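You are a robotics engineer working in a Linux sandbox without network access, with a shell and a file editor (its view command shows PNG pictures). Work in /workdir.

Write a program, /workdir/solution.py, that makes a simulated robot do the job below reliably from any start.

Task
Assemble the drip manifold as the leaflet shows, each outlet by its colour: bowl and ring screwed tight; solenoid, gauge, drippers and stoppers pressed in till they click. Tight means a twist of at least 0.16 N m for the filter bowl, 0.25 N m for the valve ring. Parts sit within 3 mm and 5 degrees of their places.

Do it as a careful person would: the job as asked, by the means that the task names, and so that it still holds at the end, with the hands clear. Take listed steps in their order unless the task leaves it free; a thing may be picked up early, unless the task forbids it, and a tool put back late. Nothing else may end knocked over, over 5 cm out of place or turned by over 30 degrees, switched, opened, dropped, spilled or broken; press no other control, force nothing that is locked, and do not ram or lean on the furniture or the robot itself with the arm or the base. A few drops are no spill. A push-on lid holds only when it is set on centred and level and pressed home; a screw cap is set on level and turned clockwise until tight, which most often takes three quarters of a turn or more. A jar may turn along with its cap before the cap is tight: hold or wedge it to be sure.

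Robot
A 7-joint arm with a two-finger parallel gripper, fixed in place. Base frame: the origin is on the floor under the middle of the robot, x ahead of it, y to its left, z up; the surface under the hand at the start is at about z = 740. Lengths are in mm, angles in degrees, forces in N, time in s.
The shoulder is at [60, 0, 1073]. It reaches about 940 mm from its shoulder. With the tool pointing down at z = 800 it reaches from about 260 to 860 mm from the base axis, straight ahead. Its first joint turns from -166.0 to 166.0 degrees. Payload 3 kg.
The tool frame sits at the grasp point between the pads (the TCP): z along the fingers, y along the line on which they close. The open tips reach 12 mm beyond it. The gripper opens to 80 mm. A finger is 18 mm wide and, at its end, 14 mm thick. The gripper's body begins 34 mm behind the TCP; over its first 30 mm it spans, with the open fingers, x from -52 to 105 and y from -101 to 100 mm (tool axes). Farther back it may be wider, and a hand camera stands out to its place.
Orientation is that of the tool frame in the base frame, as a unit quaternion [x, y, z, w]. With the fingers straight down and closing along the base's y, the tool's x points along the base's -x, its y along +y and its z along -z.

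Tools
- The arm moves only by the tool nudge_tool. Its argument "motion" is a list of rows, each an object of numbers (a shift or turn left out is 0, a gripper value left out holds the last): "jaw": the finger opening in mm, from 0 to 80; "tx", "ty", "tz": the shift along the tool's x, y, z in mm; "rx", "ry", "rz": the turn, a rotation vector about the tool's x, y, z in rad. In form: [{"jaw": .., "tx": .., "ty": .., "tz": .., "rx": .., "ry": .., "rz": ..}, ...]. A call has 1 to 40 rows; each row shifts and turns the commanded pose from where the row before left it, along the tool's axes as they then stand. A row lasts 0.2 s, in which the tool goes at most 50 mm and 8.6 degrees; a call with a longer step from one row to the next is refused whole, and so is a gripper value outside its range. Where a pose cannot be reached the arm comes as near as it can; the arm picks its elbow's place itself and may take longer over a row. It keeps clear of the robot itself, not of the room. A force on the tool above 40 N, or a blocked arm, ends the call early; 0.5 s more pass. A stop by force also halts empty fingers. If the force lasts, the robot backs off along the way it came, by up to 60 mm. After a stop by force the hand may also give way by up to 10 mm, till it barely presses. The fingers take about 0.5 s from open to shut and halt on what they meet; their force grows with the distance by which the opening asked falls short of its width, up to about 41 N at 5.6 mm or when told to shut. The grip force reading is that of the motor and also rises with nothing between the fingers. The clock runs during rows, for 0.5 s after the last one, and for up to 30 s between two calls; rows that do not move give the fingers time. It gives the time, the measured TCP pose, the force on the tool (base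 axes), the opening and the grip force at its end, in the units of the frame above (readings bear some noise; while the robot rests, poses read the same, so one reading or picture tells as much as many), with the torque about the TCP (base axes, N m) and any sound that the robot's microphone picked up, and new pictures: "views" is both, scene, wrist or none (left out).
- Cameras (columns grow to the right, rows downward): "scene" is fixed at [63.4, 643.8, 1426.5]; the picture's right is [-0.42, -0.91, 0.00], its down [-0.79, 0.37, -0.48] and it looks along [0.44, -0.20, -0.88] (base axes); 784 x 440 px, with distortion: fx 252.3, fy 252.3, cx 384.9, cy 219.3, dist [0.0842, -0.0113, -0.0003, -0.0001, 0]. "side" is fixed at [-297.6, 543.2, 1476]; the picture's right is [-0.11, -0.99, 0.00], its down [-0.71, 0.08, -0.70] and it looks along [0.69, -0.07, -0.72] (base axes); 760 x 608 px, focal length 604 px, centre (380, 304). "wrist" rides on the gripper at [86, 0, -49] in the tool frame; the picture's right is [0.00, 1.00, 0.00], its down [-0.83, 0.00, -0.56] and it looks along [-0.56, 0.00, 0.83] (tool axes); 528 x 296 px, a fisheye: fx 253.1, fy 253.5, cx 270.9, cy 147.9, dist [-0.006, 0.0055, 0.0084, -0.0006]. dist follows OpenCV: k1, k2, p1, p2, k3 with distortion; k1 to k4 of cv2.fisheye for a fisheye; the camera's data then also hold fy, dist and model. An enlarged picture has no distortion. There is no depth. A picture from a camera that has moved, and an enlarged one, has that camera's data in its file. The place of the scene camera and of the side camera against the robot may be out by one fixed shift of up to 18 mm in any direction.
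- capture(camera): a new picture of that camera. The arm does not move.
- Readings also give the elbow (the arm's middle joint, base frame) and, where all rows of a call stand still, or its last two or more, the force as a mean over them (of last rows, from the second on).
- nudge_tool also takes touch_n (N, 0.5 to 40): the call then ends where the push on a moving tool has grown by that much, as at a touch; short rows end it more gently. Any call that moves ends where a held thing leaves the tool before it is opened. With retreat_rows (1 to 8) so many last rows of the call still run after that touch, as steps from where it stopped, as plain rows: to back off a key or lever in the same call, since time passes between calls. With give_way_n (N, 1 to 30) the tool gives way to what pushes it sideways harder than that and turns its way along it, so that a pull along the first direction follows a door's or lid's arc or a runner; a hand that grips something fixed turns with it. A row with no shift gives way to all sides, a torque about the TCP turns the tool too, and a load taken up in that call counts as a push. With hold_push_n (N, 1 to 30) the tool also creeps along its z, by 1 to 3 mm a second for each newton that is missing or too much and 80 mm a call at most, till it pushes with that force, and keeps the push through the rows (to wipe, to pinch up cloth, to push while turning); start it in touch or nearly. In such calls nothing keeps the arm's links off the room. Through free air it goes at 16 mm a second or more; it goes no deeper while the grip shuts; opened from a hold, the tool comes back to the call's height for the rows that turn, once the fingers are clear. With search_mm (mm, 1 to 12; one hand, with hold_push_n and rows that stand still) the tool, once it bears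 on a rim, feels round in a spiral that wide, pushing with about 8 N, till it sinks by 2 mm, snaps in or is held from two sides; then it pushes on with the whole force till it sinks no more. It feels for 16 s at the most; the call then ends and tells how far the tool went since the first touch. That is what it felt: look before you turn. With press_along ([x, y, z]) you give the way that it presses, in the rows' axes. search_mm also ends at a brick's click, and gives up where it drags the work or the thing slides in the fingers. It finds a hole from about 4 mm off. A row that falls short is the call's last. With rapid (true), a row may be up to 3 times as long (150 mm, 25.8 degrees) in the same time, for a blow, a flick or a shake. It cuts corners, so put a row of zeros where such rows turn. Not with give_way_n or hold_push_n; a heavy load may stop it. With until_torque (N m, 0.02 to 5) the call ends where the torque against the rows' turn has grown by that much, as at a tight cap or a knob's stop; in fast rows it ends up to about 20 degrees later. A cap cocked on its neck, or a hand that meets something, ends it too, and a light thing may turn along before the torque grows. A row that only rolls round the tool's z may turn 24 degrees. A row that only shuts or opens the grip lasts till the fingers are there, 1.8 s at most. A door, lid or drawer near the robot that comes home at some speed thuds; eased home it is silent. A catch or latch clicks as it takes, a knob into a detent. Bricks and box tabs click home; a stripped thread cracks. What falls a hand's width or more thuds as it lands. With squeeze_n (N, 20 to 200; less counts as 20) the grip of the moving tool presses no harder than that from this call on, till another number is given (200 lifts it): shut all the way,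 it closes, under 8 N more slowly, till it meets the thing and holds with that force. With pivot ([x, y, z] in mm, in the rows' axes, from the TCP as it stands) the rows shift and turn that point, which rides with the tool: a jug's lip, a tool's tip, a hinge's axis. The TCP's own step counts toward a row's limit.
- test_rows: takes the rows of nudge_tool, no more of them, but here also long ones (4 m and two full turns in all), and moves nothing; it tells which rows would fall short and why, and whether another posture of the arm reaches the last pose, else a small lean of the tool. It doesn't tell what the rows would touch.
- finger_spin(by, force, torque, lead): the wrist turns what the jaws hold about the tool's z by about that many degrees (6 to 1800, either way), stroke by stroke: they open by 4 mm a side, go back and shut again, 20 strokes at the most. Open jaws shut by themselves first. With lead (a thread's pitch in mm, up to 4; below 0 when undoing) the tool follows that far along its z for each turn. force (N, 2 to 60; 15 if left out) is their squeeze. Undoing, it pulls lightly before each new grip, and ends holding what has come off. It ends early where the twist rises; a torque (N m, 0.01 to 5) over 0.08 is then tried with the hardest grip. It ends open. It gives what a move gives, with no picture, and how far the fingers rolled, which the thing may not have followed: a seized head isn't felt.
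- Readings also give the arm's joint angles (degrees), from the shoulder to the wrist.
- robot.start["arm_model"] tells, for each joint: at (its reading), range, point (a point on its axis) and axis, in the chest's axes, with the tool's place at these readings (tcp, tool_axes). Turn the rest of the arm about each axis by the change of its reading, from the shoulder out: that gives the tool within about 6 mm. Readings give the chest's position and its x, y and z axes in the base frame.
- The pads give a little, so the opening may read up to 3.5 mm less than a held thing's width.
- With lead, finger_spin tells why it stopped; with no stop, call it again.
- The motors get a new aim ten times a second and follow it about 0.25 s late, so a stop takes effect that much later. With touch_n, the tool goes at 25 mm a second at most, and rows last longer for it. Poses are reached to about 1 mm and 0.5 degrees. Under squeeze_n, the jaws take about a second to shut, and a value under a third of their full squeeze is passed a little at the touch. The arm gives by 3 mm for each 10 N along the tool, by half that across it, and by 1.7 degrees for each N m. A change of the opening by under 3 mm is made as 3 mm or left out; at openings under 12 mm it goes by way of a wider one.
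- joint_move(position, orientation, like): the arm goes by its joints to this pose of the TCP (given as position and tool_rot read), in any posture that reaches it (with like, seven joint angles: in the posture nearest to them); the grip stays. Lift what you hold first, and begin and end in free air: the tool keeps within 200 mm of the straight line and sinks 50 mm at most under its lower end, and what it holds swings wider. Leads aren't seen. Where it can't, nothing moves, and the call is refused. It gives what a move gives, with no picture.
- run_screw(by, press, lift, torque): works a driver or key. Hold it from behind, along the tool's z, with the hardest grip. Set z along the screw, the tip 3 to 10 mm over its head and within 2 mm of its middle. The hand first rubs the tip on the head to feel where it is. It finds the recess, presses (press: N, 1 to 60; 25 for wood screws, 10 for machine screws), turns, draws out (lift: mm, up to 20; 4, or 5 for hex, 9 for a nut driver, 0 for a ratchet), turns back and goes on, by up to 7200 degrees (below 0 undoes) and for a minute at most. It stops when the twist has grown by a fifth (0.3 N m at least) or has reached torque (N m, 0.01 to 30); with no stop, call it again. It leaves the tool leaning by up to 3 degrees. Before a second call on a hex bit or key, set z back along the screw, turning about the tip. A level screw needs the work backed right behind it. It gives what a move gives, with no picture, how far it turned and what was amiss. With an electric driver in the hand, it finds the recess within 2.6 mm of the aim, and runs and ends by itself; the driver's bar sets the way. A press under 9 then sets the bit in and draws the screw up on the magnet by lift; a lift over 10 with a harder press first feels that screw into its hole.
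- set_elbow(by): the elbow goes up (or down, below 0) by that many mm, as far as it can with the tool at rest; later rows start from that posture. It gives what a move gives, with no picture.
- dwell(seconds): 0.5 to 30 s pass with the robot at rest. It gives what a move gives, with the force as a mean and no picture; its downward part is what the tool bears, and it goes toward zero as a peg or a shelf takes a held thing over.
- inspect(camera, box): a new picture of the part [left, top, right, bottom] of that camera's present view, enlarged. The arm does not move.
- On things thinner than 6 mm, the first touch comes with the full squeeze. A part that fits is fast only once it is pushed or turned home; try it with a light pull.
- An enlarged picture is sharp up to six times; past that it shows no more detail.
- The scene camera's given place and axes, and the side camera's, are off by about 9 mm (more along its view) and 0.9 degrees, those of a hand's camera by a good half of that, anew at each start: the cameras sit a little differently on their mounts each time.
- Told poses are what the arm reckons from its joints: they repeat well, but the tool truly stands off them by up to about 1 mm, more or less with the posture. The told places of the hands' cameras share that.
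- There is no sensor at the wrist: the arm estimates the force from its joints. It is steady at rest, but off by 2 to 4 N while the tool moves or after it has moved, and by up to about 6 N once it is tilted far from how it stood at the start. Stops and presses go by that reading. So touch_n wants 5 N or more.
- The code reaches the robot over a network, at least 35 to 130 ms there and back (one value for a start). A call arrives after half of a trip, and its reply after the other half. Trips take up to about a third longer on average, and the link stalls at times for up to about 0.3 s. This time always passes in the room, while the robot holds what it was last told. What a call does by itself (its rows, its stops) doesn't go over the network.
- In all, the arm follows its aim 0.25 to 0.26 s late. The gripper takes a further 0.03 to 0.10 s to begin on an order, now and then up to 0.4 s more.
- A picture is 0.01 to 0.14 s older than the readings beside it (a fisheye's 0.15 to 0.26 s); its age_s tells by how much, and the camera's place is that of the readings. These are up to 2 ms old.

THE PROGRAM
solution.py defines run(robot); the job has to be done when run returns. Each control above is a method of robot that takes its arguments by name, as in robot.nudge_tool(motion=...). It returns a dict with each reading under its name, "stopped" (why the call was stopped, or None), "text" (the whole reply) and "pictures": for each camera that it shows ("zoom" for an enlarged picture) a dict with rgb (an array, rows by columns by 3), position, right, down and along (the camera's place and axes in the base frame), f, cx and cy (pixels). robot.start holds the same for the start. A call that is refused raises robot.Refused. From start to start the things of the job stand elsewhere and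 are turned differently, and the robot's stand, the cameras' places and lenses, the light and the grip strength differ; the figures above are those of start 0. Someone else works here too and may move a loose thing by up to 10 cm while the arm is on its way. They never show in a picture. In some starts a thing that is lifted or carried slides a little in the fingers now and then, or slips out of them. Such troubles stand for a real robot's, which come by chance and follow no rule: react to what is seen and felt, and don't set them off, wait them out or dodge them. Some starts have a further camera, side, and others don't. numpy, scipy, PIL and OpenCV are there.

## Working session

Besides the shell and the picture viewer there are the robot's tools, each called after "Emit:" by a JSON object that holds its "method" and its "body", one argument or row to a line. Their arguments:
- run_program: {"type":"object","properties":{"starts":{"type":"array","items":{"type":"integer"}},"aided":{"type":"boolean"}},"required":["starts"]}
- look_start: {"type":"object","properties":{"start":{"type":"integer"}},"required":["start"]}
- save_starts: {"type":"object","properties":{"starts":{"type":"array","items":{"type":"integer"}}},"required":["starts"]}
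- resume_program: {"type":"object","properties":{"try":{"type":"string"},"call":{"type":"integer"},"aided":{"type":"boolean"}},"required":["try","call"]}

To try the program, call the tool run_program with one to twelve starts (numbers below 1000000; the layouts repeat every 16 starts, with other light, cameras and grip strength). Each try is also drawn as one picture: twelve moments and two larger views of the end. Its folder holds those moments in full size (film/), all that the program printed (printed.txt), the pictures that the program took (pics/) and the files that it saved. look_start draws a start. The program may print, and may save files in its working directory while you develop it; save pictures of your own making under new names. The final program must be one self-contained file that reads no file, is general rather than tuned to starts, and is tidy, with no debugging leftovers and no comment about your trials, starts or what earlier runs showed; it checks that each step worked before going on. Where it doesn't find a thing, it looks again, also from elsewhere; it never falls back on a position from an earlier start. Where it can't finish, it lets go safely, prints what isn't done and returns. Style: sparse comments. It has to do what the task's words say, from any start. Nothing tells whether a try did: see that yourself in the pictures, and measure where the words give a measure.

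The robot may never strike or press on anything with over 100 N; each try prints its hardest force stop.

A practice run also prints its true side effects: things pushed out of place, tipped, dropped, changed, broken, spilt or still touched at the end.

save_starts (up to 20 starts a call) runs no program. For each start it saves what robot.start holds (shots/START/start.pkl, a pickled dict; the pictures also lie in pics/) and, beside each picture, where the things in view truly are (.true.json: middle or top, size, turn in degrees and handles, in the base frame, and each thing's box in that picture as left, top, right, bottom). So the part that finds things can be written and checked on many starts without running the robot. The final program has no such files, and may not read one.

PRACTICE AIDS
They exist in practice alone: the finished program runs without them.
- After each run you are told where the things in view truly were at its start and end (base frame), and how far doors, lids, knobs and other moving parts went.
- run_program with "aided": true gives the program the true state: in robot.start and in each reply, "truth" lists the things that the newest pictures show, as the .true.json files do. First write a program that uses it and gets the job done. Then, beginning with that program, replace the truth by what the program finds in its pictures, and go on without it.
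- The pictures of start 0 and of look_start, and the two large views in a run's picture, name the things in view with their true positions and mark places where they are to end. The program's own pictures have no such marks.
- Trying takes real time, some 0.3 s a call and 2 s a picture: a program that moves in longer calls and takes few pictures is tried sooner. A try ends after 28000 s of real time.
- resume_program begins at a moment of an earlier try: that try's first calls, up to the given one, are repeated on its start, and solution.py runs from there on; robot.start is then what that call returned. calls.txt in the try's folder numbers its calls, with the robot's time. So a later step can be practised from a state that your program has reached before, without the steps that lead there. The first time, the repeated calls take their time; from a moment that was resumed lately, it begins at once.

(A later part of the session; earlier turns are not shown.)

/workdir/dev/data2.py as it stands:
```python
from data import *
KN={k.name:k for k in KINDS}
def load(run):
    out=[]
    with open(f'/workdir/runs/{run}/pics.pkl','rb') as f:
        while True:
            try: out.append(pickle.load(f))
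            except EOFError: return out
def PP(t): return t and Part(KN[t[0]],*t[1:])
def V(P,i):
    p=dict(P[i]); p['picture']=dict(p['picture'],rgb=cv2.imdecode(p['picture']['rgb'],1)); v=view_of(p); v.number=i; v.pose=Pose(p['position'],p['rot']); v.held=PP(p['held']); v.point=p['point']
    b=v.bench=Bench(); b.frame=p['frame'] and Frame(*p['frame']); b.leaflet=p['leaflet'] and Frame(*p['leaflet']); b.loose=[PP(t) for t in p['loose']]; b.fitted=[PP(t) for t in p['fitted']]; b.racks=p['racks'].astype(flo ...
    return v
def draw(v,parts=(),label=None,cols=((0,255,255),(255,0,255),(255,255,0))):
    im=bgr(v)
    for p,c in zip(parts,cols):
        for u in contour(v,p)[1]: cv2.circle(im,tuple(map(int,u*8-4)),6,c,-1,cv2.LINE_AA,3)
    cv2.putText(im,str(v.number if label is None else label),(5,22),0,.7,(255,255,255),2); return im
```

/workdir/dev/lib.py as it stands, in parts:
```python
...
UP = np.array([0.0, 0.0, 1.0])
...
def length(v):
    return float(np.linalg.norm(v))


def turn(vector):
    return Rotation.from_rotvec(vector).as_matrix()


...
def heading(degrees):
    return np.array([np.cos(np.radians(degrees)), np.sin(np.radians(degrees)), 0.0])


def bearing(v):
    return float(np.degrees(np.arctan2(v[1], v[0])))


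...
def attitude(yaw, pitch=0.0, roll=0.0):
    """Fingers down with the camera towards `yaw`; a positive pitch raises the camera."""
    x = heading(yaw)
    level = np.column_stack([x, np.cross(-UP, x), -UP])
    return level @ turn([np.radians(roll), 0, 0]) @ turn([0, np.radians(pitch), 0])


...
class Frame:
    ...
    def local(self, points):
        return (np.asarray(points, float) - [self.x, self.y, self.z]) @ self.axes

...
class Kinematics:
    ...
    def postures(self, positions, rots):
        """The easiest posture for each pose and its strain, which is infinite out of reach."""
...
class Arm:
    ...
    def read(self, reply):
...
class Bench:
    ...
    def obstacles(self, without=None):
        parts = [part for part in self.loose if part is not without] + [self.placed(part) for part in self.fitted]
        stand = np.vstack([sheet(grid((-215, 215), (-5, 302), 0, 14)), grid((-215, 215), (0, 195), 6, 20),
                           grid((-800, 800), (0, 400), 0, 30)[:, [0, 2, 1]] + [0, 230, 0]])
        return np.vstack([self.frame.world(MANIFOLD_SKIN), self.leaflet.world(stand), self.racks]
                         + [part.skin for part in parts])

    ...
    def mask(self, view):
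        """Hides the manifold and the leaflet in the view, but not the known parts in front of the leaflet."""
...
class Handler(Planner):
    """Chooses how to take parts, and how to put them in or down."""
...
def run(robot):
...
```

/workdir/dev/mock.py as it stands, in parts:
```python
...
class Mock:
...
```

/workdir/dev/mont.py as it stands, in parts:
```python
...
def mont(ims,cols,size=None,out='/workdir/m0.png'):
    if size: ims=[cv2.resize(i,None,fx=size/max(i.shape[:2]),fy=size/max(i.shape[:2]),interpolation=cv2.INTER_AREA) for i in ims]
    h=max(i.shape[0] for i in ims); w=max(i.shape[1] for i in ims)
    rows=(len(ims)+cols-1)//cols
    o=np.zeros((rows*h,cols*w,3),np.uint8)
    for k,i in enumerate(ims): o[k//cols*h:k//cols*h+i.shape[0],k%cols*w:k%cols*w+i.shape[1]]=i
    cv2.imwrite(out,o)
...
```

View /workdir/runs/017_start51/film.png

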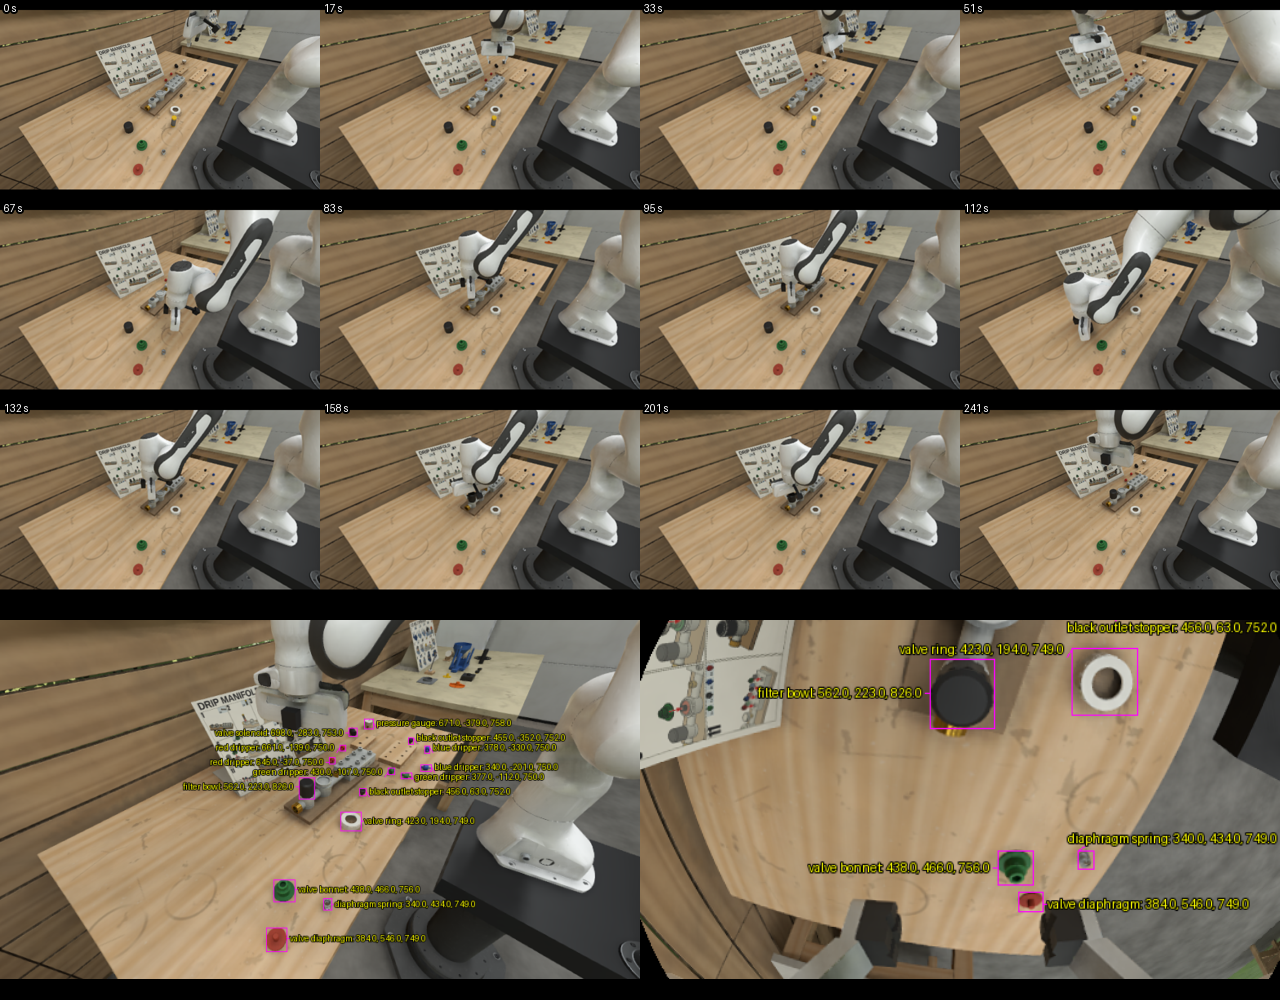

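```bash
cd /workdir/runs; grep calibrated 017_start51/log.txt | cut -c1-130; for d in 017_*; do echo "$d: $(grep -E "screw from|twists|turned.*True" $d/log.txt | sed -E 's/ +turned ([0-9]+) left (\S+) True \[.*\] (\S+) .*/T\1(\3)/; s/ +twists //; s/ +screw from (\S+).*/| \1/' | tr -d ',' | tr '\n' ' ')"; done; grep -h "turned.*False" 017_*/log.txt | awk '{print $(NF-1)}' | sort -n | awk '{a[NR]=$1} END{print NR, a[1],a[int(NR*.1)],a[int(NR*.5)],a[int(NR*.9)],a[int(NR*.97)],a[NR]}'; grep -h realign 017_*/log.txt | awk '{print $2,$3,$4,$5,$6}' | cut -c1-32 | tr '\n' ';'
cd ../dev; export OMP_NUM_THREADS=1; python - <<'E'
from data2 import *
P=load('017_start49'); ims=[]
for i in (88,89,91,95,96,97):
    v=V(P,i); ims.append(draw(v)); print(i,P[i]['why'],[(t['centre'],t['tilt']) for t in P[i]['truth'] if t['name']=='valve ring'])
mont(ims,6,260)
E
```

```text
calibrated Frame(x=np.float64(550.2883219478338), y=np.float64(-9.522385906743663), yaw=np.float64(269.8707552008184), z=np.float6
017_start48: | 7.7 T1081(-0.17) [0.61 0.78 0.58] | 7.4 T1088(-0.12) [0.31 0.5 0.45] T1100(-0.63) [0.55 0.99 0.89] 
017_start49: | 7.5 T1090(0.15) [0.77 1.03 1.03] 
017_start50: | 7.6 T1082(-0.21) [0.6 0.46 0.46] | 7.5 T1086(-0.33) [0.69 0.73 0.88] 
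017_start51: | 7.7 T1082(-0.15) [0.16 0.19 0.76] T1312(-0.11) [0.26 0.19 0.21] T1321(-0.17) [0.19 0.14 0.69] 
017_start52: | 7.6 T311(0.0) [-0.05 -0.1 0.05] T1073(-0.23) [0.48 0.62 0.69] | 7.6 T1091(-0.4) [0.8 0.59 0.54] 
017_start53: | 7.6 T1080(0.04) [1.24 1.11 0.93] | 6.1 T1087(-0.42) [0.18 0.23 0.53] T1094(-0.85) [0.23 0.89 1.31] 
017_start55: | 7.3 T1083(-0.1) [0.45 0.62 0.57] | 7.3 [0.52 0.87 1.05] 
017_start56: | 7.4 T1082(-0.34) [0.36 0.58 0.38] | 7.5 T1087(-0.18) [0.69 0.91 1.05] 
017_start57: | 7.6 T1083(-0.26) [0.57 0.55 0.48] | 7.5 T1090(-0.4) [0.63 1.02 0.98] 
017_start59: | 7.2 T1081(-0.16) [0.36 0.8 0.73] | 7.3 T1089(-0.61) [0.59 0.93 1.0] 
017_start60: | 7.8 T1082(-0.21) [0.49 0.73 0.55] | 7.5 T1088(-0.03) [0.47 0.86 0.83] 
017_start62: | 7.3 T1082(-0.21) [0.42 0.53 0.46] | 7.5 T1088(-0.12) [0.46 0.67 0.82] 
171 -0.35 -0.09 0.05 0.22 0.25 0.36
[-0.2 -1. -0.4] -0.1690124374772;[ 0.2 -1.3 -0.2] -0.000218992805;[ 0.6 -0.4 -0.1] 0.1045474691710;[ 1.1 -0.3 0. ];[ 0.1 -0.4 0.1] -0.2656397391898;[-0.2 -0.7 -0. ] 0.0999615148373;[-0.4 0.8 -0. ] 0.07702978136597;[-0.9 -0.3 -0.1] 0.0110315385447;[ 0. -1.7 -0.3] -0.2913541718570;[-0.9 -0.1 -0.3] -0.075417605369;[ 0.3 -1.2 -0.1] -0.363795929068;[ 0.7 -3.2 0.1] -0.9446641213355;[0.3 0.5 0.1] -0.060894224041533;[0.3 0.4 0.1] -0.029861510482248;[-1. -1.6 -0.1] -0.3136555376376;[ 0.5 -0.2 -0.3] -0.005047458007;[ 0.1 -0.5 -0. ];[-0.1 -0.4 -0. ] -0.020042916390;[-0. -0.3 -0.1] 0.18962155773220;[ 0.8 -3. 0. ];[ 1.4 -0.5 0. ];[-0.6 -0.6 0.1] 0.06925293184036;[-1. -1.1 -0.1] -0.0618116138507;[0.2 0. 0.1] -0.1276237273460765;[-0. -0.6 0.5] 0.051510089378382;88 picture<study<pick<fetch<do [([410.0, 390.0, 749.0], 0)]
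89 close_up<grip<pick<fetch<do [([410.0, 390.0, 749.0], 0)]
91 picture<study<scan<search<recover [([462.0, 400.0, 749.0], 180)]
95 picture<study<pick<fetch<do [([462.0, 400.0, 749.0], 180)]
96 close_up<grip<pick<fetch<do [([462.0, 400.0, 750.0], 180)]
97 close_up<aim<insert<do<run [([550.0, 171.0, 893.0], 178)]
```

View /workdir/m0.png

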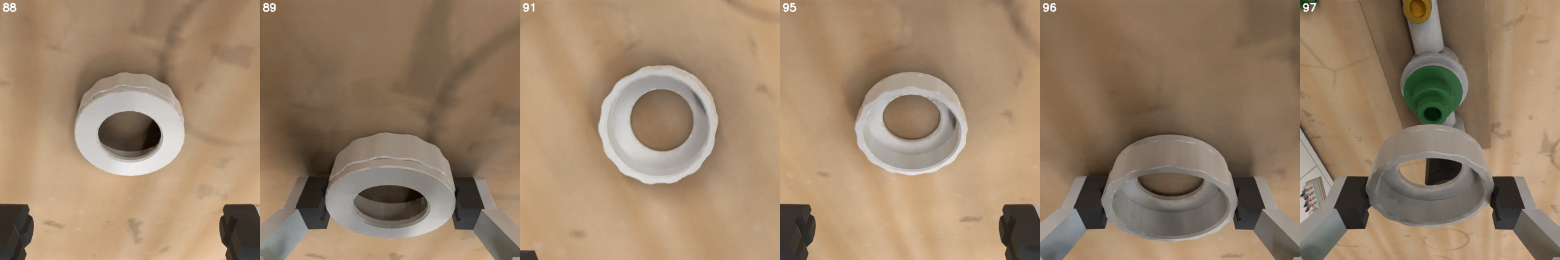

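```bash
cd /workdir/dev; export OMP_NUM_THREADS=1; cat >> data2.py <<'E'
def handler(run,P,i):
    from mock import Mock
    v=V(P,i); r=Mock(int(run.split('start')[1])%16); r.p,r.R,r.q=P[i]['position'],P[i]['rot'],P[i]['joints']; a=Arm(r); a.read(r.rep()); v.bench.trodden=list(P[i]['trodden'].astype(float))
    return Handler(a,v.bench),v
E
python - <<'E'
from data2 import *
P=load('017_start50'); h,v=handler('017_start50',P,len(P)-1)
p=[p for p in v.bench.loose if p.kind.name=='red dripper'][0]; print(p.middle,p.axis,bearing(p.axis),bearing(p.middle-h.kinematics.shoulder),length((p.middle-h.kinematics.shoulder)[:2]), 'frame',v.bench.frame.local(p.middle))
ob=v.bench.obstacles(p); print('nearest obstacle',np.linalg.norm(ob-p.middle,axis=1).min())
out=bearing(p.middle-h.kinematics.shoulder)
for yaw in (0,45,90,135,180):
    res=[]
    for lean in range(10,61,5):
        rot=turn(np.radians(lean)*heading(out-90))@attitude(out+yaw)
        q,s=h.kinematics.postures((p.middle+5*UP)[None],rot[None]); res.append('%.0f'%s[0] if np.isfinite(s[0]) else '-%d'%np.degrees(q[0,3]))
    print(yaw,res)
print(np.degrees(h.kinematics.low).round(),np.degrees(h.kinematics.high).round())
ims=[draw(V(P,i)) for i in range(len(P)-2,len(P))]
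P=load('017_start57'); 
for i,p in enumerate(P):
    if 'sight_port' in p['why'] and len(p['fitted']) in (4,5): ims.append(draw(V(P,i)))
mont(ims,7,220)
E
grep -v learn ../runs/017_start57/log.txt | grep -A22 "== bonnet" | grep -E "port|realign|aim"; grep -v learn ../runs/017_start57/log.txt | grep -A22 "== valve ring" | grep -E "port|realign|aim"; grep -B3 -A3 -E "in the way|lies where" ../runs/017_start56/log.txt ../runs/017_start60/log.txt -h | cut -c1-170 | sed 's/np.float64//g'
```

```text
[872.68 333.76 749.64] [ 0.3  -0.95  0.01] -72.37559198245515 22.328033306215225 878.5506631338583 frame [271.33 201.87   9.96]
nearest obstacle 62.85199249519805
0 ['-42', '-9', '-13', '-28', '-24', '3', '2', '2', '2', '3', '5']
45 ['-9', '-14', '-20', '-29', '-18', '-33', '7', '5', '4', '5', '-29']
90 ['-25', '-31', '-31', '-28', '-28', '3', '2', '2', '2', '3', '5']
135 ['-12', '-13', '-15', '-28', '-23', '2', '2', '2', '2', '3', '5']
180 ['-12', '-13', '-15', '-28', '-25', '2', '2', '2', '2', '3', '5']
[-164.  -99. -164.    6. -164.  -33. -209.] [164.  99. 164. 174. 164. 179. 119.]
  port [-0.5 -0.8  0. ] score 0.14 7 1 81
realign [ 0.5 -0.2 -0.3] -0.005047458007993555 0.5860215822855631 160 82
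  TROUBLE the port isn't where it was t 331.8
  port [-0.3  0.7  0. ] score 0.11 18 1 84
  aim yaw -20 cost 0.4 lift 0 [ 65.  24.   1. 115.  -3.  42. -46.]
  port [ 1.4 -1.   0. ] score 0.25 9 1 90
realign [ 0.1 -0.5 -0. ] -0.00072406048599305 0.5630625691489568 152 91
  TROUBLE the port isn't where it was t 384.9
  port [ 1.2 -1.3  0. ] score 0.29 7 1 93
realign [-0.1 -0.4 -0. ] -0.020042916390195842 0.5797123981657483 167 94
  TROUBLE the port isn't where it was t 393.2
  port [ 1.3 -1.  -0. ] score 0.22 12 1 96
  aim yaw -50 cost 0.8 lift 0 [ 64.  21.   2. 116.  -2.  44. -18.]
    learn [  86. -271.] [('spring', 90, (0.41)), ('spring', 90, (0.45)), ('filter screen', 90, (0.72)), ('filter screen', 90, (0.7
    learn [ 313. -133.] [] 134
    learn [  79. -223.] [('red dripper', 90, (0.76)), ('red dripper', 90, (0.61)), ('red dripper', 89, (0.77))] 135
  TROUBLE something is in the way of the red dripper t 727.7
 pick red dripper [  78.6 -222.8    9.9] tilt 89 pitch 0 cost 0.7 t 732.1
    learn [  99. -276.] [('valve ring', 90, (0.03)), ('valve ring', 90, (0.04)), ('filter screen', 90, (0.01))] 137
    learn [ 274. -204.] [] 138
--
    learn [-160.   27.] [] 185
    learn [211. -42.] [] 187
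    learn [30. 57.] [] 188
  TROUBLE the blue dripper lies where the hand can't take it t 1037.8
    learn [21. 56.] [('blue dripper', 90, (0.74)), ('blue dripper', 90, (0.59)), ('solenoid', 90, (0.23))] 190
    learn [13. 88.] [('blue dripper', 90, (0.74)), ('blue dripper', 90, (0.61)), ('blue dripper', 90, (0.74))] 191
    learn [-161.   27.] [] 192
--
    learn [23. 58.] [('blue dripper', 90, (0.77)), ('blue dripper', 90, (0.6)), ('filter bowl', 90, (0.19)), ('filter bowl', 90, (
    learn [-213.   59.] [] 196
    learn [-171.   32.] [] 197
  TROUBLE the blue dripper lies where the hand can't take it t 1049.0
 pick blue dripper [13.5 88.9 10. ] tilt 90 pitch 0 cost 13.6 t 1052.0
    learn [ 83. 229.] [('spring', 90, (0.51)), ('spring', 90, (0.65))] 199
    learn [-51.  65.] [('black stopper', 90, (0.29)), ('black stopper', 90, (0.29))] 200
--
    learn [ 193. -270.] [('filter screen', 90, (0.78)), ('filter screen', 90, (0.76)), ('spring', 90, (0.29)), ('spring', 90, (0.2
    learn [ 445. -188.] [] 227
    learn [ 196. -222.] [('green dripper', 90, (0.74)), ('green dripper', 90, (0.59)), ('green dripper', 90, (0.73))] 228
  TROUBLE something is in the way of the green dripper t 1214.6
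 pick green dripper [ 196.3 -221.3   10. ] tilt 90 pitch 0 cost 0.4 t 1218.7
    learn [ 208. -276.] [('valve ring', 90, (0.04)), ('valve ring', 90, (0.04)), ('filter screen', 90, (0.01))] 230
    learn [ 390. -244.] [('spring', 0, (0.49)), ('spring', 89, (0.48)), ('black stopper', 90, (0.51)), ('black stopper', 90, (0.49
--
    learn [544.  14.] [] 167
    learn [ 374. -268.] [('valve ring', 89, (0.51)), ('gauge', 0, (0.47)), ('valve ring', 0, (0.4)), ('gauge', 90, (0.38))] 168
    learn [ 372. -222.] [('red dripper', 90, (0.78)), ('red dripper', 90, (0.64)), ('diaphragm', 136, (0.36)), ('diaphragm', 134, 
  TROUBLE something is in the way of the red dripper t 920.7
 pick red dripper [ 372.2 -222.3    9.9] tilt 89 pitch 0 cost 0.3 t 925.7
    learn [ 371. -278.] [('red dripper', 89, (0.76)), ('red dripper', 90, (0.67)), ('diaphragm', 136, (0.39)), ('diaphragm', 136, 
    learn [ 372. -222.] [('red dripper', 89, (0.82)), ('red dripper', 90, (0.72)), ('diaphragm', 135, (0.44)), ('diaphragm', 134, 
```

View /workdir/m0.png

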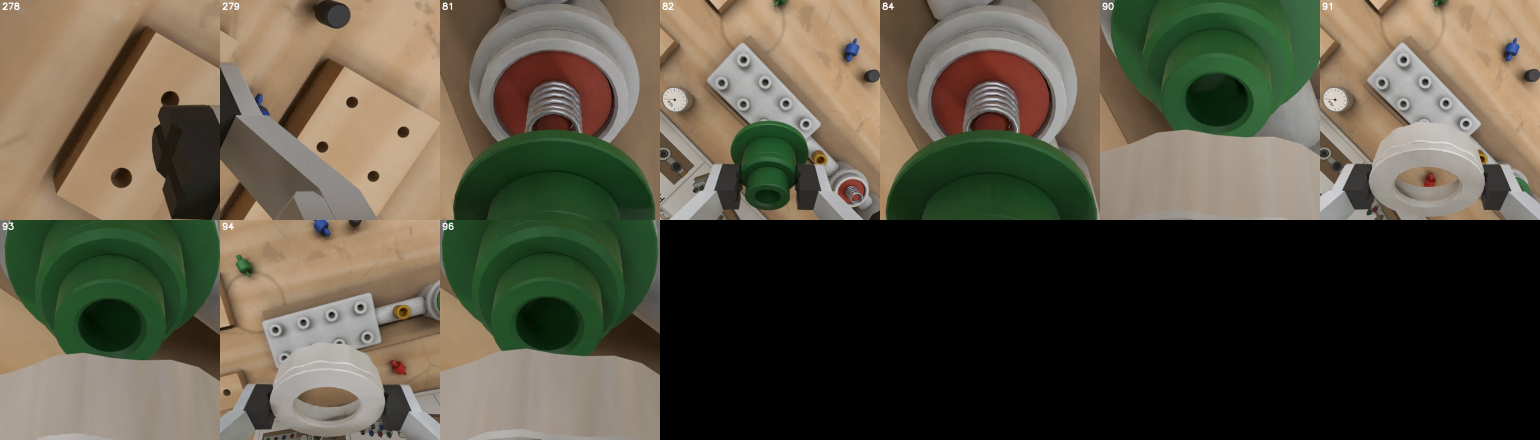

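```bash
cd /workdir/dev; export OMP_NUM_THREADS=1; grep -n -A7 "parked" ../runs/017_start60/log.txt | grep -E "37[0-9]\." | cut -c1-100,200-330; python - <<'E'
from data2 import *
ims=[]
for run,idx in (('017_start56',(133,226,190,191,195,188)),('017_start60',(168,171,172)),('017_start56',(231,199,200))):
    P=load(run)
    for i in idx:
        v=V(P,i); im=draw(v); v.bench.mask(v); im[v.hidden>0]=im[v.hidden>0]//2+[60,0,0]; ims.append(im)
mont(ims,6,250)
E
```

```text
284:  parked [ 374.4 -221.8   10.4] tilt 89
285-    learn [ 374. -222.] [('red dripper', 89, np.float64(0.87)), ('red dripper', 90, np.float64(0
286- pick red dripper [ 372.3 -221.9    9.9] tilt 89 pitch 45 cost 0.7 t 915.1
288-    learn [ 374. -268.] [('valve ring', 89, np.float64(0.51)), ('gauge', 0, np.float64(0.47)), (
289-    learn [ 372. -222.] [('red dripper', 90, np.float64(0.78)), ('red dripper', 90, np.float64(089, np.float64(0.79))] 169
291- pick red dripper [ 372.2 -222.3    9.9] tilt 89 pitch 0 cost 0.3 t 925.7
299:  parked [ 374.9 -221.3    9.8] tilt 89
300-    learn [ 375. -221.] [('red dripper', 89, np.float64(0.76)), ('red dripper', 90, np.float64(0
301- pick red dripper [ 375.  -221.7    9.9] tilt 89 pitch 45 cost 0.8 t 960.3
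304-    learn [ 375. -222.] [('red dripper', 90, np.float64(0.78)), ('red dripper', 90, np.float64(0
```

View /workdir/m0.png

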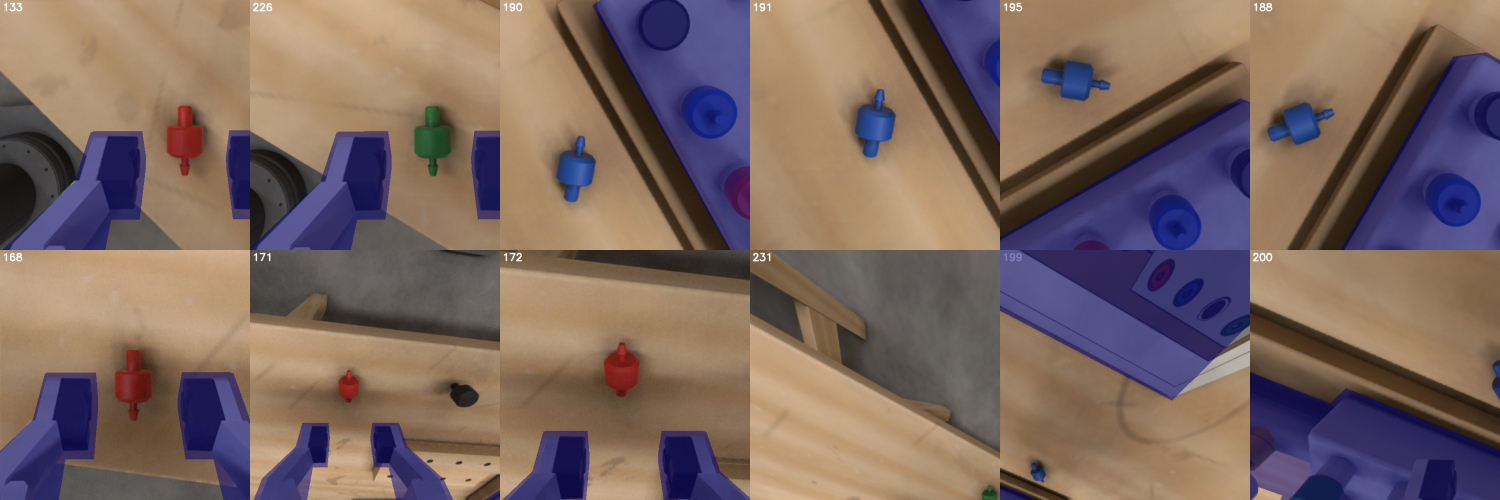

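```bash
cd /workdir/dev && ls -la && cat mk.sh && wc -l p*.py && cat p1_core.py
```

```text
total 884
drwxr-xr-x 3 agent agent   4096 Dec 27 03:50 .
drwxr-xr-x 7 agent agent   4096 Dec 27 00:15 ..
-rw-r--r-- 1 agent agent 236587 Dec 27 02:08 benches.pkl
-rw-r--r-- 1 agent agent   2790 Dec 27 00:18 cal0.py
-rw-r--r-- 1 agent agent   2158 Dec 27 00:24 cal1.py
-rw-r--r-- 1 agent agent    240 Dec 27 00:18 cal6.npy
-rw-r--r-- 1 agent agent    240 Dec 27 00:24 cal6b.npy
-rw-r--r-- 1 agent agent    327 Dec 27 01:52 cal_32.pkl
-rw-r--r-- 1 agent agent    327 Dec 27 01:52 cal_33.pkl
-rw-r--r-- 1 agent agent    327 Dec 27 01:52 cal_34.pkl
-rw-r--r-- 1 agent agent    327 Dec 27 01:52 cal_36.pkl
-rw-r--r-- 1 agent agent    327 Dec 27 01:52 cal_37.pkl
-rw-r--r-- 1 agent agent    327 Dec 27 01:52 cal_40.pkl
-rw-r--r-- 1 agent agent    327 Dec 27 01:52 cal_43.pkl
-rw-r--r-- 1 agent agent    327 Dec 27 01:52 cal_44.pkl
-rw-r--r-- 1 agent agent    327 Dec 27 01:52 cal_45.pkl
-rw-r--r-- 1 agent agent    327 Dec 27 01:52 cal_46.pkl
-rw-r--r-- 1 agent agent   1347 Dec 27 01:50 data.py
-rw-r--r-- 1 agent agent   1310 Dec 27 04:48 data2.py
-rw-r--r-- 1 agent agent   3607 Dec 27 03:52 dbg.py
-rw-r--r-- 1 agent agent 102863 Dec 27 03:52 debug.py
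-rw-r--r-- 1 agent agent    968 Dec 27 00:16 e1.py
-rw-r--r-- 1 agent agent   2103 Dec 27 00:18 e2.py
-rw-r--r-- 1 agent agent   1189 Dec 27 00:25 e3.py
-rw-r--r-- 1 agent agent   2578 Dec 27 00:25 e3lib.py
-rw-r--r-- 1 agent agent  96364 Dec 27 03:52 final.py
-rw-r--r-- 1 agent agent  99275 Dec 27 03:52 lib.py
-rw-r--r-- 1 agent agent      0 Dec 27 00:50 log.txt
-rw-r--r-- 1 agent agent   2759 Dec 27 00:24 meas.py
-rw-r--r-- 1 agent agent    297 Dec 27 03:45 mk.sh
-rw-r--r-- 1 agent agent   1293 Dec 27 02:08 mock.py
-rw-r--r-- 1 agent agent    631 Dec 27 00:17 mont.py
-rw-r--r-- 1 agent agent    503 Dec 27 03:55 o1.txt
-rw-r--r-- 1 agent agent    999 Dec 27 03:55 o2.txt
drwxr-xr-x 2 agent agent   4096 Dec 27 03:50 old
-rw-r--r-- 1 agent agent   9294 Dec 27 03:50 p1_core.py
-rw-r--r-- 1 agent agent    624 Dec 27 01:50 p2a_model.py
-rw-r--r-- 1 agent agent   6020 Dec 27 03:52 p2b_parts.py
-rw-r--r-- 1 agent agent   5379 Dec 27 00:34 p3_arm.py
-rw-r--r-- 1 agent agent   7242 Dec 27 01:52 p4a_manifold.py
-rw-r--r-- 1 agent agent   5719 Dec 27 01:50 p4a_old.py
-rw-r--r-- 1 agent agent  12767 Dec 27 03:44 p4b_parts.py
-rw-r--r-- 1 agent agent   3639 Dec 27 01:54 p4c_bench.py
-rw-r--r-- 1 agent agent   3922 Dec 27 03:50 p4d_track.py
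-rw-r--r-- 1 agent agent   5308 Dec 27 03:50 p5_arm.py
-rw-r--r-- 1 agent agent  12328 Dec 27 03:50 p6_plan.py
-rw-r--r-- 1 agent agent   7074 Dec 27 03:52 p6b_grasp.py
-rw-r--r-- 1 agent agent   6785 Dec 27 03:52 p7_look.py
-rw-r--r-- 1 agent agent  18874 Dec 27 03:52 p8_job.py
-rw-r--r-- 1 agent agent   6405 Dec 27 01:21 ph1.py
-rw-r--r-- 1 agent agent   1038 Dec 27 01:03 ph2.py
-rw-r--r-- 1 agent agent   2337 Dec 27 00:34 s1.py
-rw-r--r-- 1 agent agent   1664 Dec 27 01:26 s2.py
-rw-r--r-- 1 agent agent   1604 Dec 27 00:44 t1.py
-rw-r--r-- 1 agent agent   2574 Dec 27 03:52 t10.py
-rw-r--r-- 1 agent agent    954 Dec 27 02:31 t11.py
-rw-r--r-- 1 agent agent   1134 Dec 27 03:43 t12.py
-rw-r--r-- 1 agent agent   1835 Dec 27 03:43 t13.py
-rw-r--r-- 1 agent agent    434 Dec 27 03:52 t14.py
-rw-r--r-- 1 agent agent    927 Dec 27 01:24 t2.py
-rw-r--r-- 1 agent agent    770 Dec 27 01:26 t3.py
-rw-r--r-- 1 agent agent    675 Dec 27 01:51 t4.py
-rw-r--r-- 1 agent agent    599 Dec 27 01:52 t5.py
-rw-r--r-- 1 agent agent   1611 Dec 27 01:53 t6.py
-rw-r--r-- 1 agent agent   1381 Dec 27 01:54 t7.py
-rw-r--r-- 1 agent agent    656 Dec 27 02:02 t8.py
-rw-r--r-- 1 agent agent    651 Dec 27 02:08 t9.py
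-rw-r--r-- 1 agent agent    239 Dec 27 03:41 v1.py
-rw-r--r-- 1 agent agent    435 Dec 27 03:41 v2.py
-rw-r--r-- 1 agent agent    427 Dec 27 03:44 v3.py
-rw-r--r-- 1 agent agent    654 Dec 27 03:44 v4.py
-rw-r--r-- 1 agent agent   4897 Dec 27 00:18 xlib.py
cd /workdir/dev
P="p1_core.py p2a_model.py p2b_parts.py p3_arm.py p4a_manifold.py p4b_parts.py p4c_bench.py p4d_track.py p5_arm.py p6_plan.py p6b_grasp.py p7_look.py p8_job.py"
cat $P > lib.py; printf '\ndef say(*a): pass\n' >> lib.py
cat $P | grep -v '# DBG$' > final.py
cat $P dbg.py > debug.py
   239 p1_core.py
    19 p2a_model.py
   127 p2b_parts.py
   108 p3_arm.py
   133 p4a_manifold.py
   111 p4a_old.py
   241 p4b_parts.py
    68 p4c_bench.py
    66 p4d_track.py
   122 p5_arm.py
   227 p6_plan.py
   127 p6b_grasp.py
   141 p7_look.py
   375 p8_job.py
    91 ph1.py
    18 ph2.py
  2213 total
"""Assembles the drip manifold by its leaflet. Lengths are in mm, in the robot's base frame."""
import itertools
from contextlib import suppress
from dataclasses import dataclass, replace
from functools import cached_property

import cv2
import numpy as np
from scipy.ndimage import map_coordinates
from scipy.optimize import least_squares
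from scipy.spatial import ConvexHull, Delaunay, cKDTree
from scipy.spatial.transform import Rotation

TABLE = 740.0
UP = np.array([0.0, 0.0, 1.0])
HOVER = 60.0
LEAD = 2.4
GIVE = np.array([0.23, 0.23, 0.38])


class Trouble(Exception):
    """A step went wrong in a way that another try may mend."""


class Refusal(Trouble):
    """The robot won't make a move."""


class Missing(Trouble):
    """A part is nowhere to be seen."""


# ---------------------------------------------------------------- geometry

def unit(v):
    v = np.asarray(v, float)
    return v / (np.linalg.norm(v, axis=-1, keepdims=True) + 1e-12)


def length(v):
    return float(np.linalg.norm(v))


def turn(vector):
    return Rotation.from_rotvec(vector).as_matrix()


def turn_vector(matrix):
    return Rotation.from_matrix(matrix).as_rotvec()


def angle_between(a, b):
    return float(np.degrees(np.arccos(np.clip(unit(a) @ unit(b), -1, 1))))


def heading(degrees):
    return np.array([np.cos(np.radians(degrees)), np.sin(np.radians(degrees)), 0.0])


def bearing(v):
    return float(np.degrees(np.arctan2(v[1], v[0])))


def wrap(degrees):
    return (degrees + 180) % 360 - 180


def attitude(yaw, pitch=0.0, roll=0.0):
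    """Fingers down with the camera towards `yaw`; a positive pitch raises the camera."""
    x = heading(yaw)
    level = np.column_stack([x, np.cross(-UP, x), -UP])
    return level @ turn([np.radians(roll), 0, 0]) @ turn([0, np.radians(pitch), 0])


def across(axis):
    first = unit(np.cross(axis, UP if abs(axis[2]) < 0.9 else [1.0, 0, 0]))
    return first, np.cross(axis, first)


def circle(count):
    a = np.linspace(0, 2 * np.pi, count, endpoint=False)
    return np.column_stack([np.cos(a), np.sin(a), np.zeros(count)])


def grid(xs, ys, z, spacing):
    steps = [np.linspace(a, b, int((b - a) / spacing) + 2) for a, b in (xs, ys)]
    return np.dstack([*np.meshgrid(*steps), np.full((len(steps[1]), len(steps[0])), z)]).reshape(-1, 3)


@dataclass
class Frame:
    """Place and heading of something that stands on the bench."""
    x: float
    y: float
    yaw: float
    z: float = TABLE

    @property
    def axes(self):
        return np.column_stack([heading(self.yaw), heading(self.yaw + 90), UP])

    def world(self, points):
        return np.asarray(points, float) @ self.axes.T + [self.x, self.y, self.z]

    def local(self, points):
        return (np.asarray(points, float) - [self.x, self.y, self.z]) @ self.axes

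    def nudged(self, change, pivot=np.zeros(3)):
        """Shifted along its own axes and turned about its own point `pivot`: `change` is x, y, yaw and maybe z."""
        dx, dy, yaw, dz = (*change, 0)[:4]
        x, y, z = self.world(pivot + [dx, dy, dz]) - Frame(0, 0, self.yaw + yaw, 0).world(pivot)
        return Frame(x, y, self.yaw + yaw, z)


class View:
    """A picture with its camera; `mount` corrects the camera's told place and axes."""

    def __init__(self, picture, mount=None, gain=1.0):
        self.picture = picture
        self.image = np.asarray(picture["rgb"], np.float32) * np.float32(gain)
        self.height, self.width = self.image.shape[:2]
        self.focal = np.array([picture["f"], picture.get("fy", picture["f"])], float)
        self.centre = np.array([picture["cx"], picture["cy"]], float)
        self.model = picture.get("model")
        self.dist = np.array(picture.get("dist", np.zeros(5)), float)
        self.hidden = np.zeros((self.height, self.width), np.uint8)
        self.remount(np.zeros(6) if mount is None else mount)

    def remount(self, mount):
        axes = np.column_stack([self.picture[k] for k in ("right", "down", "along")])
        self.eye = np.asarray(self.picture["position"], float) + axes @ mount[:3]
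        self.axes = axes @ turn(np.radians(mount[3:]))
        return self

    def project(self, points):
        c = (np.asarray(points, float) - self.eye) @ self.axes
        k = self.dist
        if self.model == "fisheye":
            r = np.hypot(c[..., 0], c[..., 1]) + 1e-9
            t = np.arctan2(r, c[..., 2])
            scale = t * np.polyval([k[3], k[2], k[1], k[0], 1], t * t) / r
        else:
            scale = 1 / np.maximum(c[..., 2], 1e-3)
        return c[..., :2] * scale[..., None] * self.focal + self.centre

    def rays(self, pixels):
        n = (np.atleast_2d(pixels) - self.centre) / self.focal
        if self.model == "fisheye":
            n = cv2.fisheye.undistortPoints(n[:, None], np.eye(3), self.dist)[:, 0]
        return unit(np.column_stack([n, np.ones(len(n))]) @ self.axes.T)

    def on_level(self, pixels, z):
        d = self.rays(pixels)
        return self.eye + d * ((z - self.eye[2]) / np.minimum(d[:, 2], -1e-3))[:, None]

    def shows(self, pixels, border=0):
        inside = np.all((pixels >= border) & (pixels <= [self.width - border, self.height - border]), axis=-1)
        column, line = np.moveaxis(np.clip(pixels, 0, [self.width - 1, self.height - 1]).astype(int), -1, 0)
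        return inside & (self.hidden[line, column] == 0)

    def scale(self, point):
        """Pixels to a millimetre at that point."""
        stretch = 1 if self.model == "fisheye" else max(0.2, unit(point - self.eye) @ self.axes[:, 2]) ** -1.5
        return stretch * self.focal[0] / length(point - self.eye)

    def sight(self, point):
        """How well the view shows a thing there: less from afar, and less at a slant."""
        return 250 / length(point - self.eye) * unit(self.eye - point)[2] ** 2

    @cached_property
    def colours(self):
        """How much each pixel of the white-balanced view looks like each colour of the parts."""
        image = blur(self.image, 0.6) + 3
        light = image.mean(2)
        red, blue = np.log(image[..., 0] / image[..., 1]), np.log(image[..., 2] / image[..., 1])
        wood = ((np.abs(red - 0.19) < 0.09) & (np.abs(blue + 0.25) < 0.11) & (light > 45)).astype(np.float32)
        shade = np.ones_like(light)
        for _ in range(2):
            wood *= shade > 0.68
            small = cv2.resize(np.dstack([wood * light, wood]), None, fx=0.125, fy=0.125, interpolation=cv2.INTER_AREA)
            sums = blur(small, 5) + 0.05 * small.mean((0, 1)) + [1e-2, 1e-4]
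            shade = light / cv2.resize(sums[..., 0] / sums[..., 1], light.shape[::-1])
        maps = {"red": ramp(red, 0.38, 0.62) * ramp(blue, -0.7, -0.45),
                "green": ramp(red, 0.05, -0.25) * ramp(blue, -0.05, -0.2),
                "blue": ramp(blue, 0.0, 0.3) * ramp(blue - red, 0.1, 0.4),
                "yellow": ramp(blue, -0.48, -0.75) * ramp(red, 0.75, 0.55) * ramp(red, -0.1, 0.05) * ramp(shade, 0.12, 0.2)}
        dull = 1 - np.maximum.reduce(list(maps.values()))
        cool = ramp(red - blue, 0.34, 0.2)
        maps["black"] = dull * ramp(shade - 0.22 * cool, 0.52, 0.4)
        maps["grey"] = dull * cool * ramp(shade, 0.35, 0.52)
        maps["white"] = dull * cool * ramp(shade, 0.6, 0.9)
        matter = np.maximum.reduce(list(maps.values()))
        return maps | {"matter": matter, "hole": 1 - maps["white"], "wood": wood, "shade": shade}

    def hide(self, pieces, pose):
        """Marks the pixels that these convex pieces of the hand cover."""
        for piece in pieces:
            padded = piece + 1.2 * np.sign(piece - piece.mean(0))
            fill(self.hidden, self.project(pose.position + padded @ pose.rot.T), 1)

    def cover(self, part, margin):
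        """Marks the pixels that a part covers."""
        pixels = self.project(part.rings(part.kind.profile + [margin, 0], 20))
        for i in range(len(pixels) - 1):
            fill(self.hidden, pixels[i:i + 2], 1)

    def warp(self, image, places):
        """What `image` shows at a grid of places."""
        return cv2.remap(image.astype(np.float32), self.project(places).astype(np.float32) - 0.5, None, cv2.INTER_LINEAR)

    def sample(self, image, pixels):
        at = [pixels[..., 1] - 0.5, pixels[..., 0] - 0.5]
        if image.ndim == 2:
            return map_coordinates(image, at, order=1, mode="nearest")
        return np.stack([map_coordinates(image[..., c], at, order=1, mode="nearest") for c in range(3)], -1)


def ramp(value, low, high):
    return np.clip((value - low) / (high - low), 0, 1)


def fill(canvas, pixels, value):
    hull = cv2.convexHull(np.round((np.clip(pixels.reshape(-1, 2), -4e3, 4e3) - 0.5) * 8).astype(np.int32))
    cv2.fillConvexPoly(canvas, hull, value, cv2.LINE_8, 3)


def blur(image, sigma):
    return cv2.GaussianBlur(image, (0, 0), sigma)


def peak(profiles, offsets):
    """Place and height of each row's maximum, and whether it lies inside the row."""
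    rows = np.arange(len(profiles))
    k = profiles.argmax(1)
    inner = (k > 0) & (k < len(offsets) - 1)
    k = np.clip(k, 1, len(offsets) - 2)
    a, b, c = (profiles[rows, k + d] for d in (-1, 0, 1))
    fine = np.clip(0.5 * (a - c) / np.minimum(a - 2 * b + c, -1e-9), -1, 1)
    return offsets[k] + fine * (offsets[1] - offsets[0]), b, inner
```

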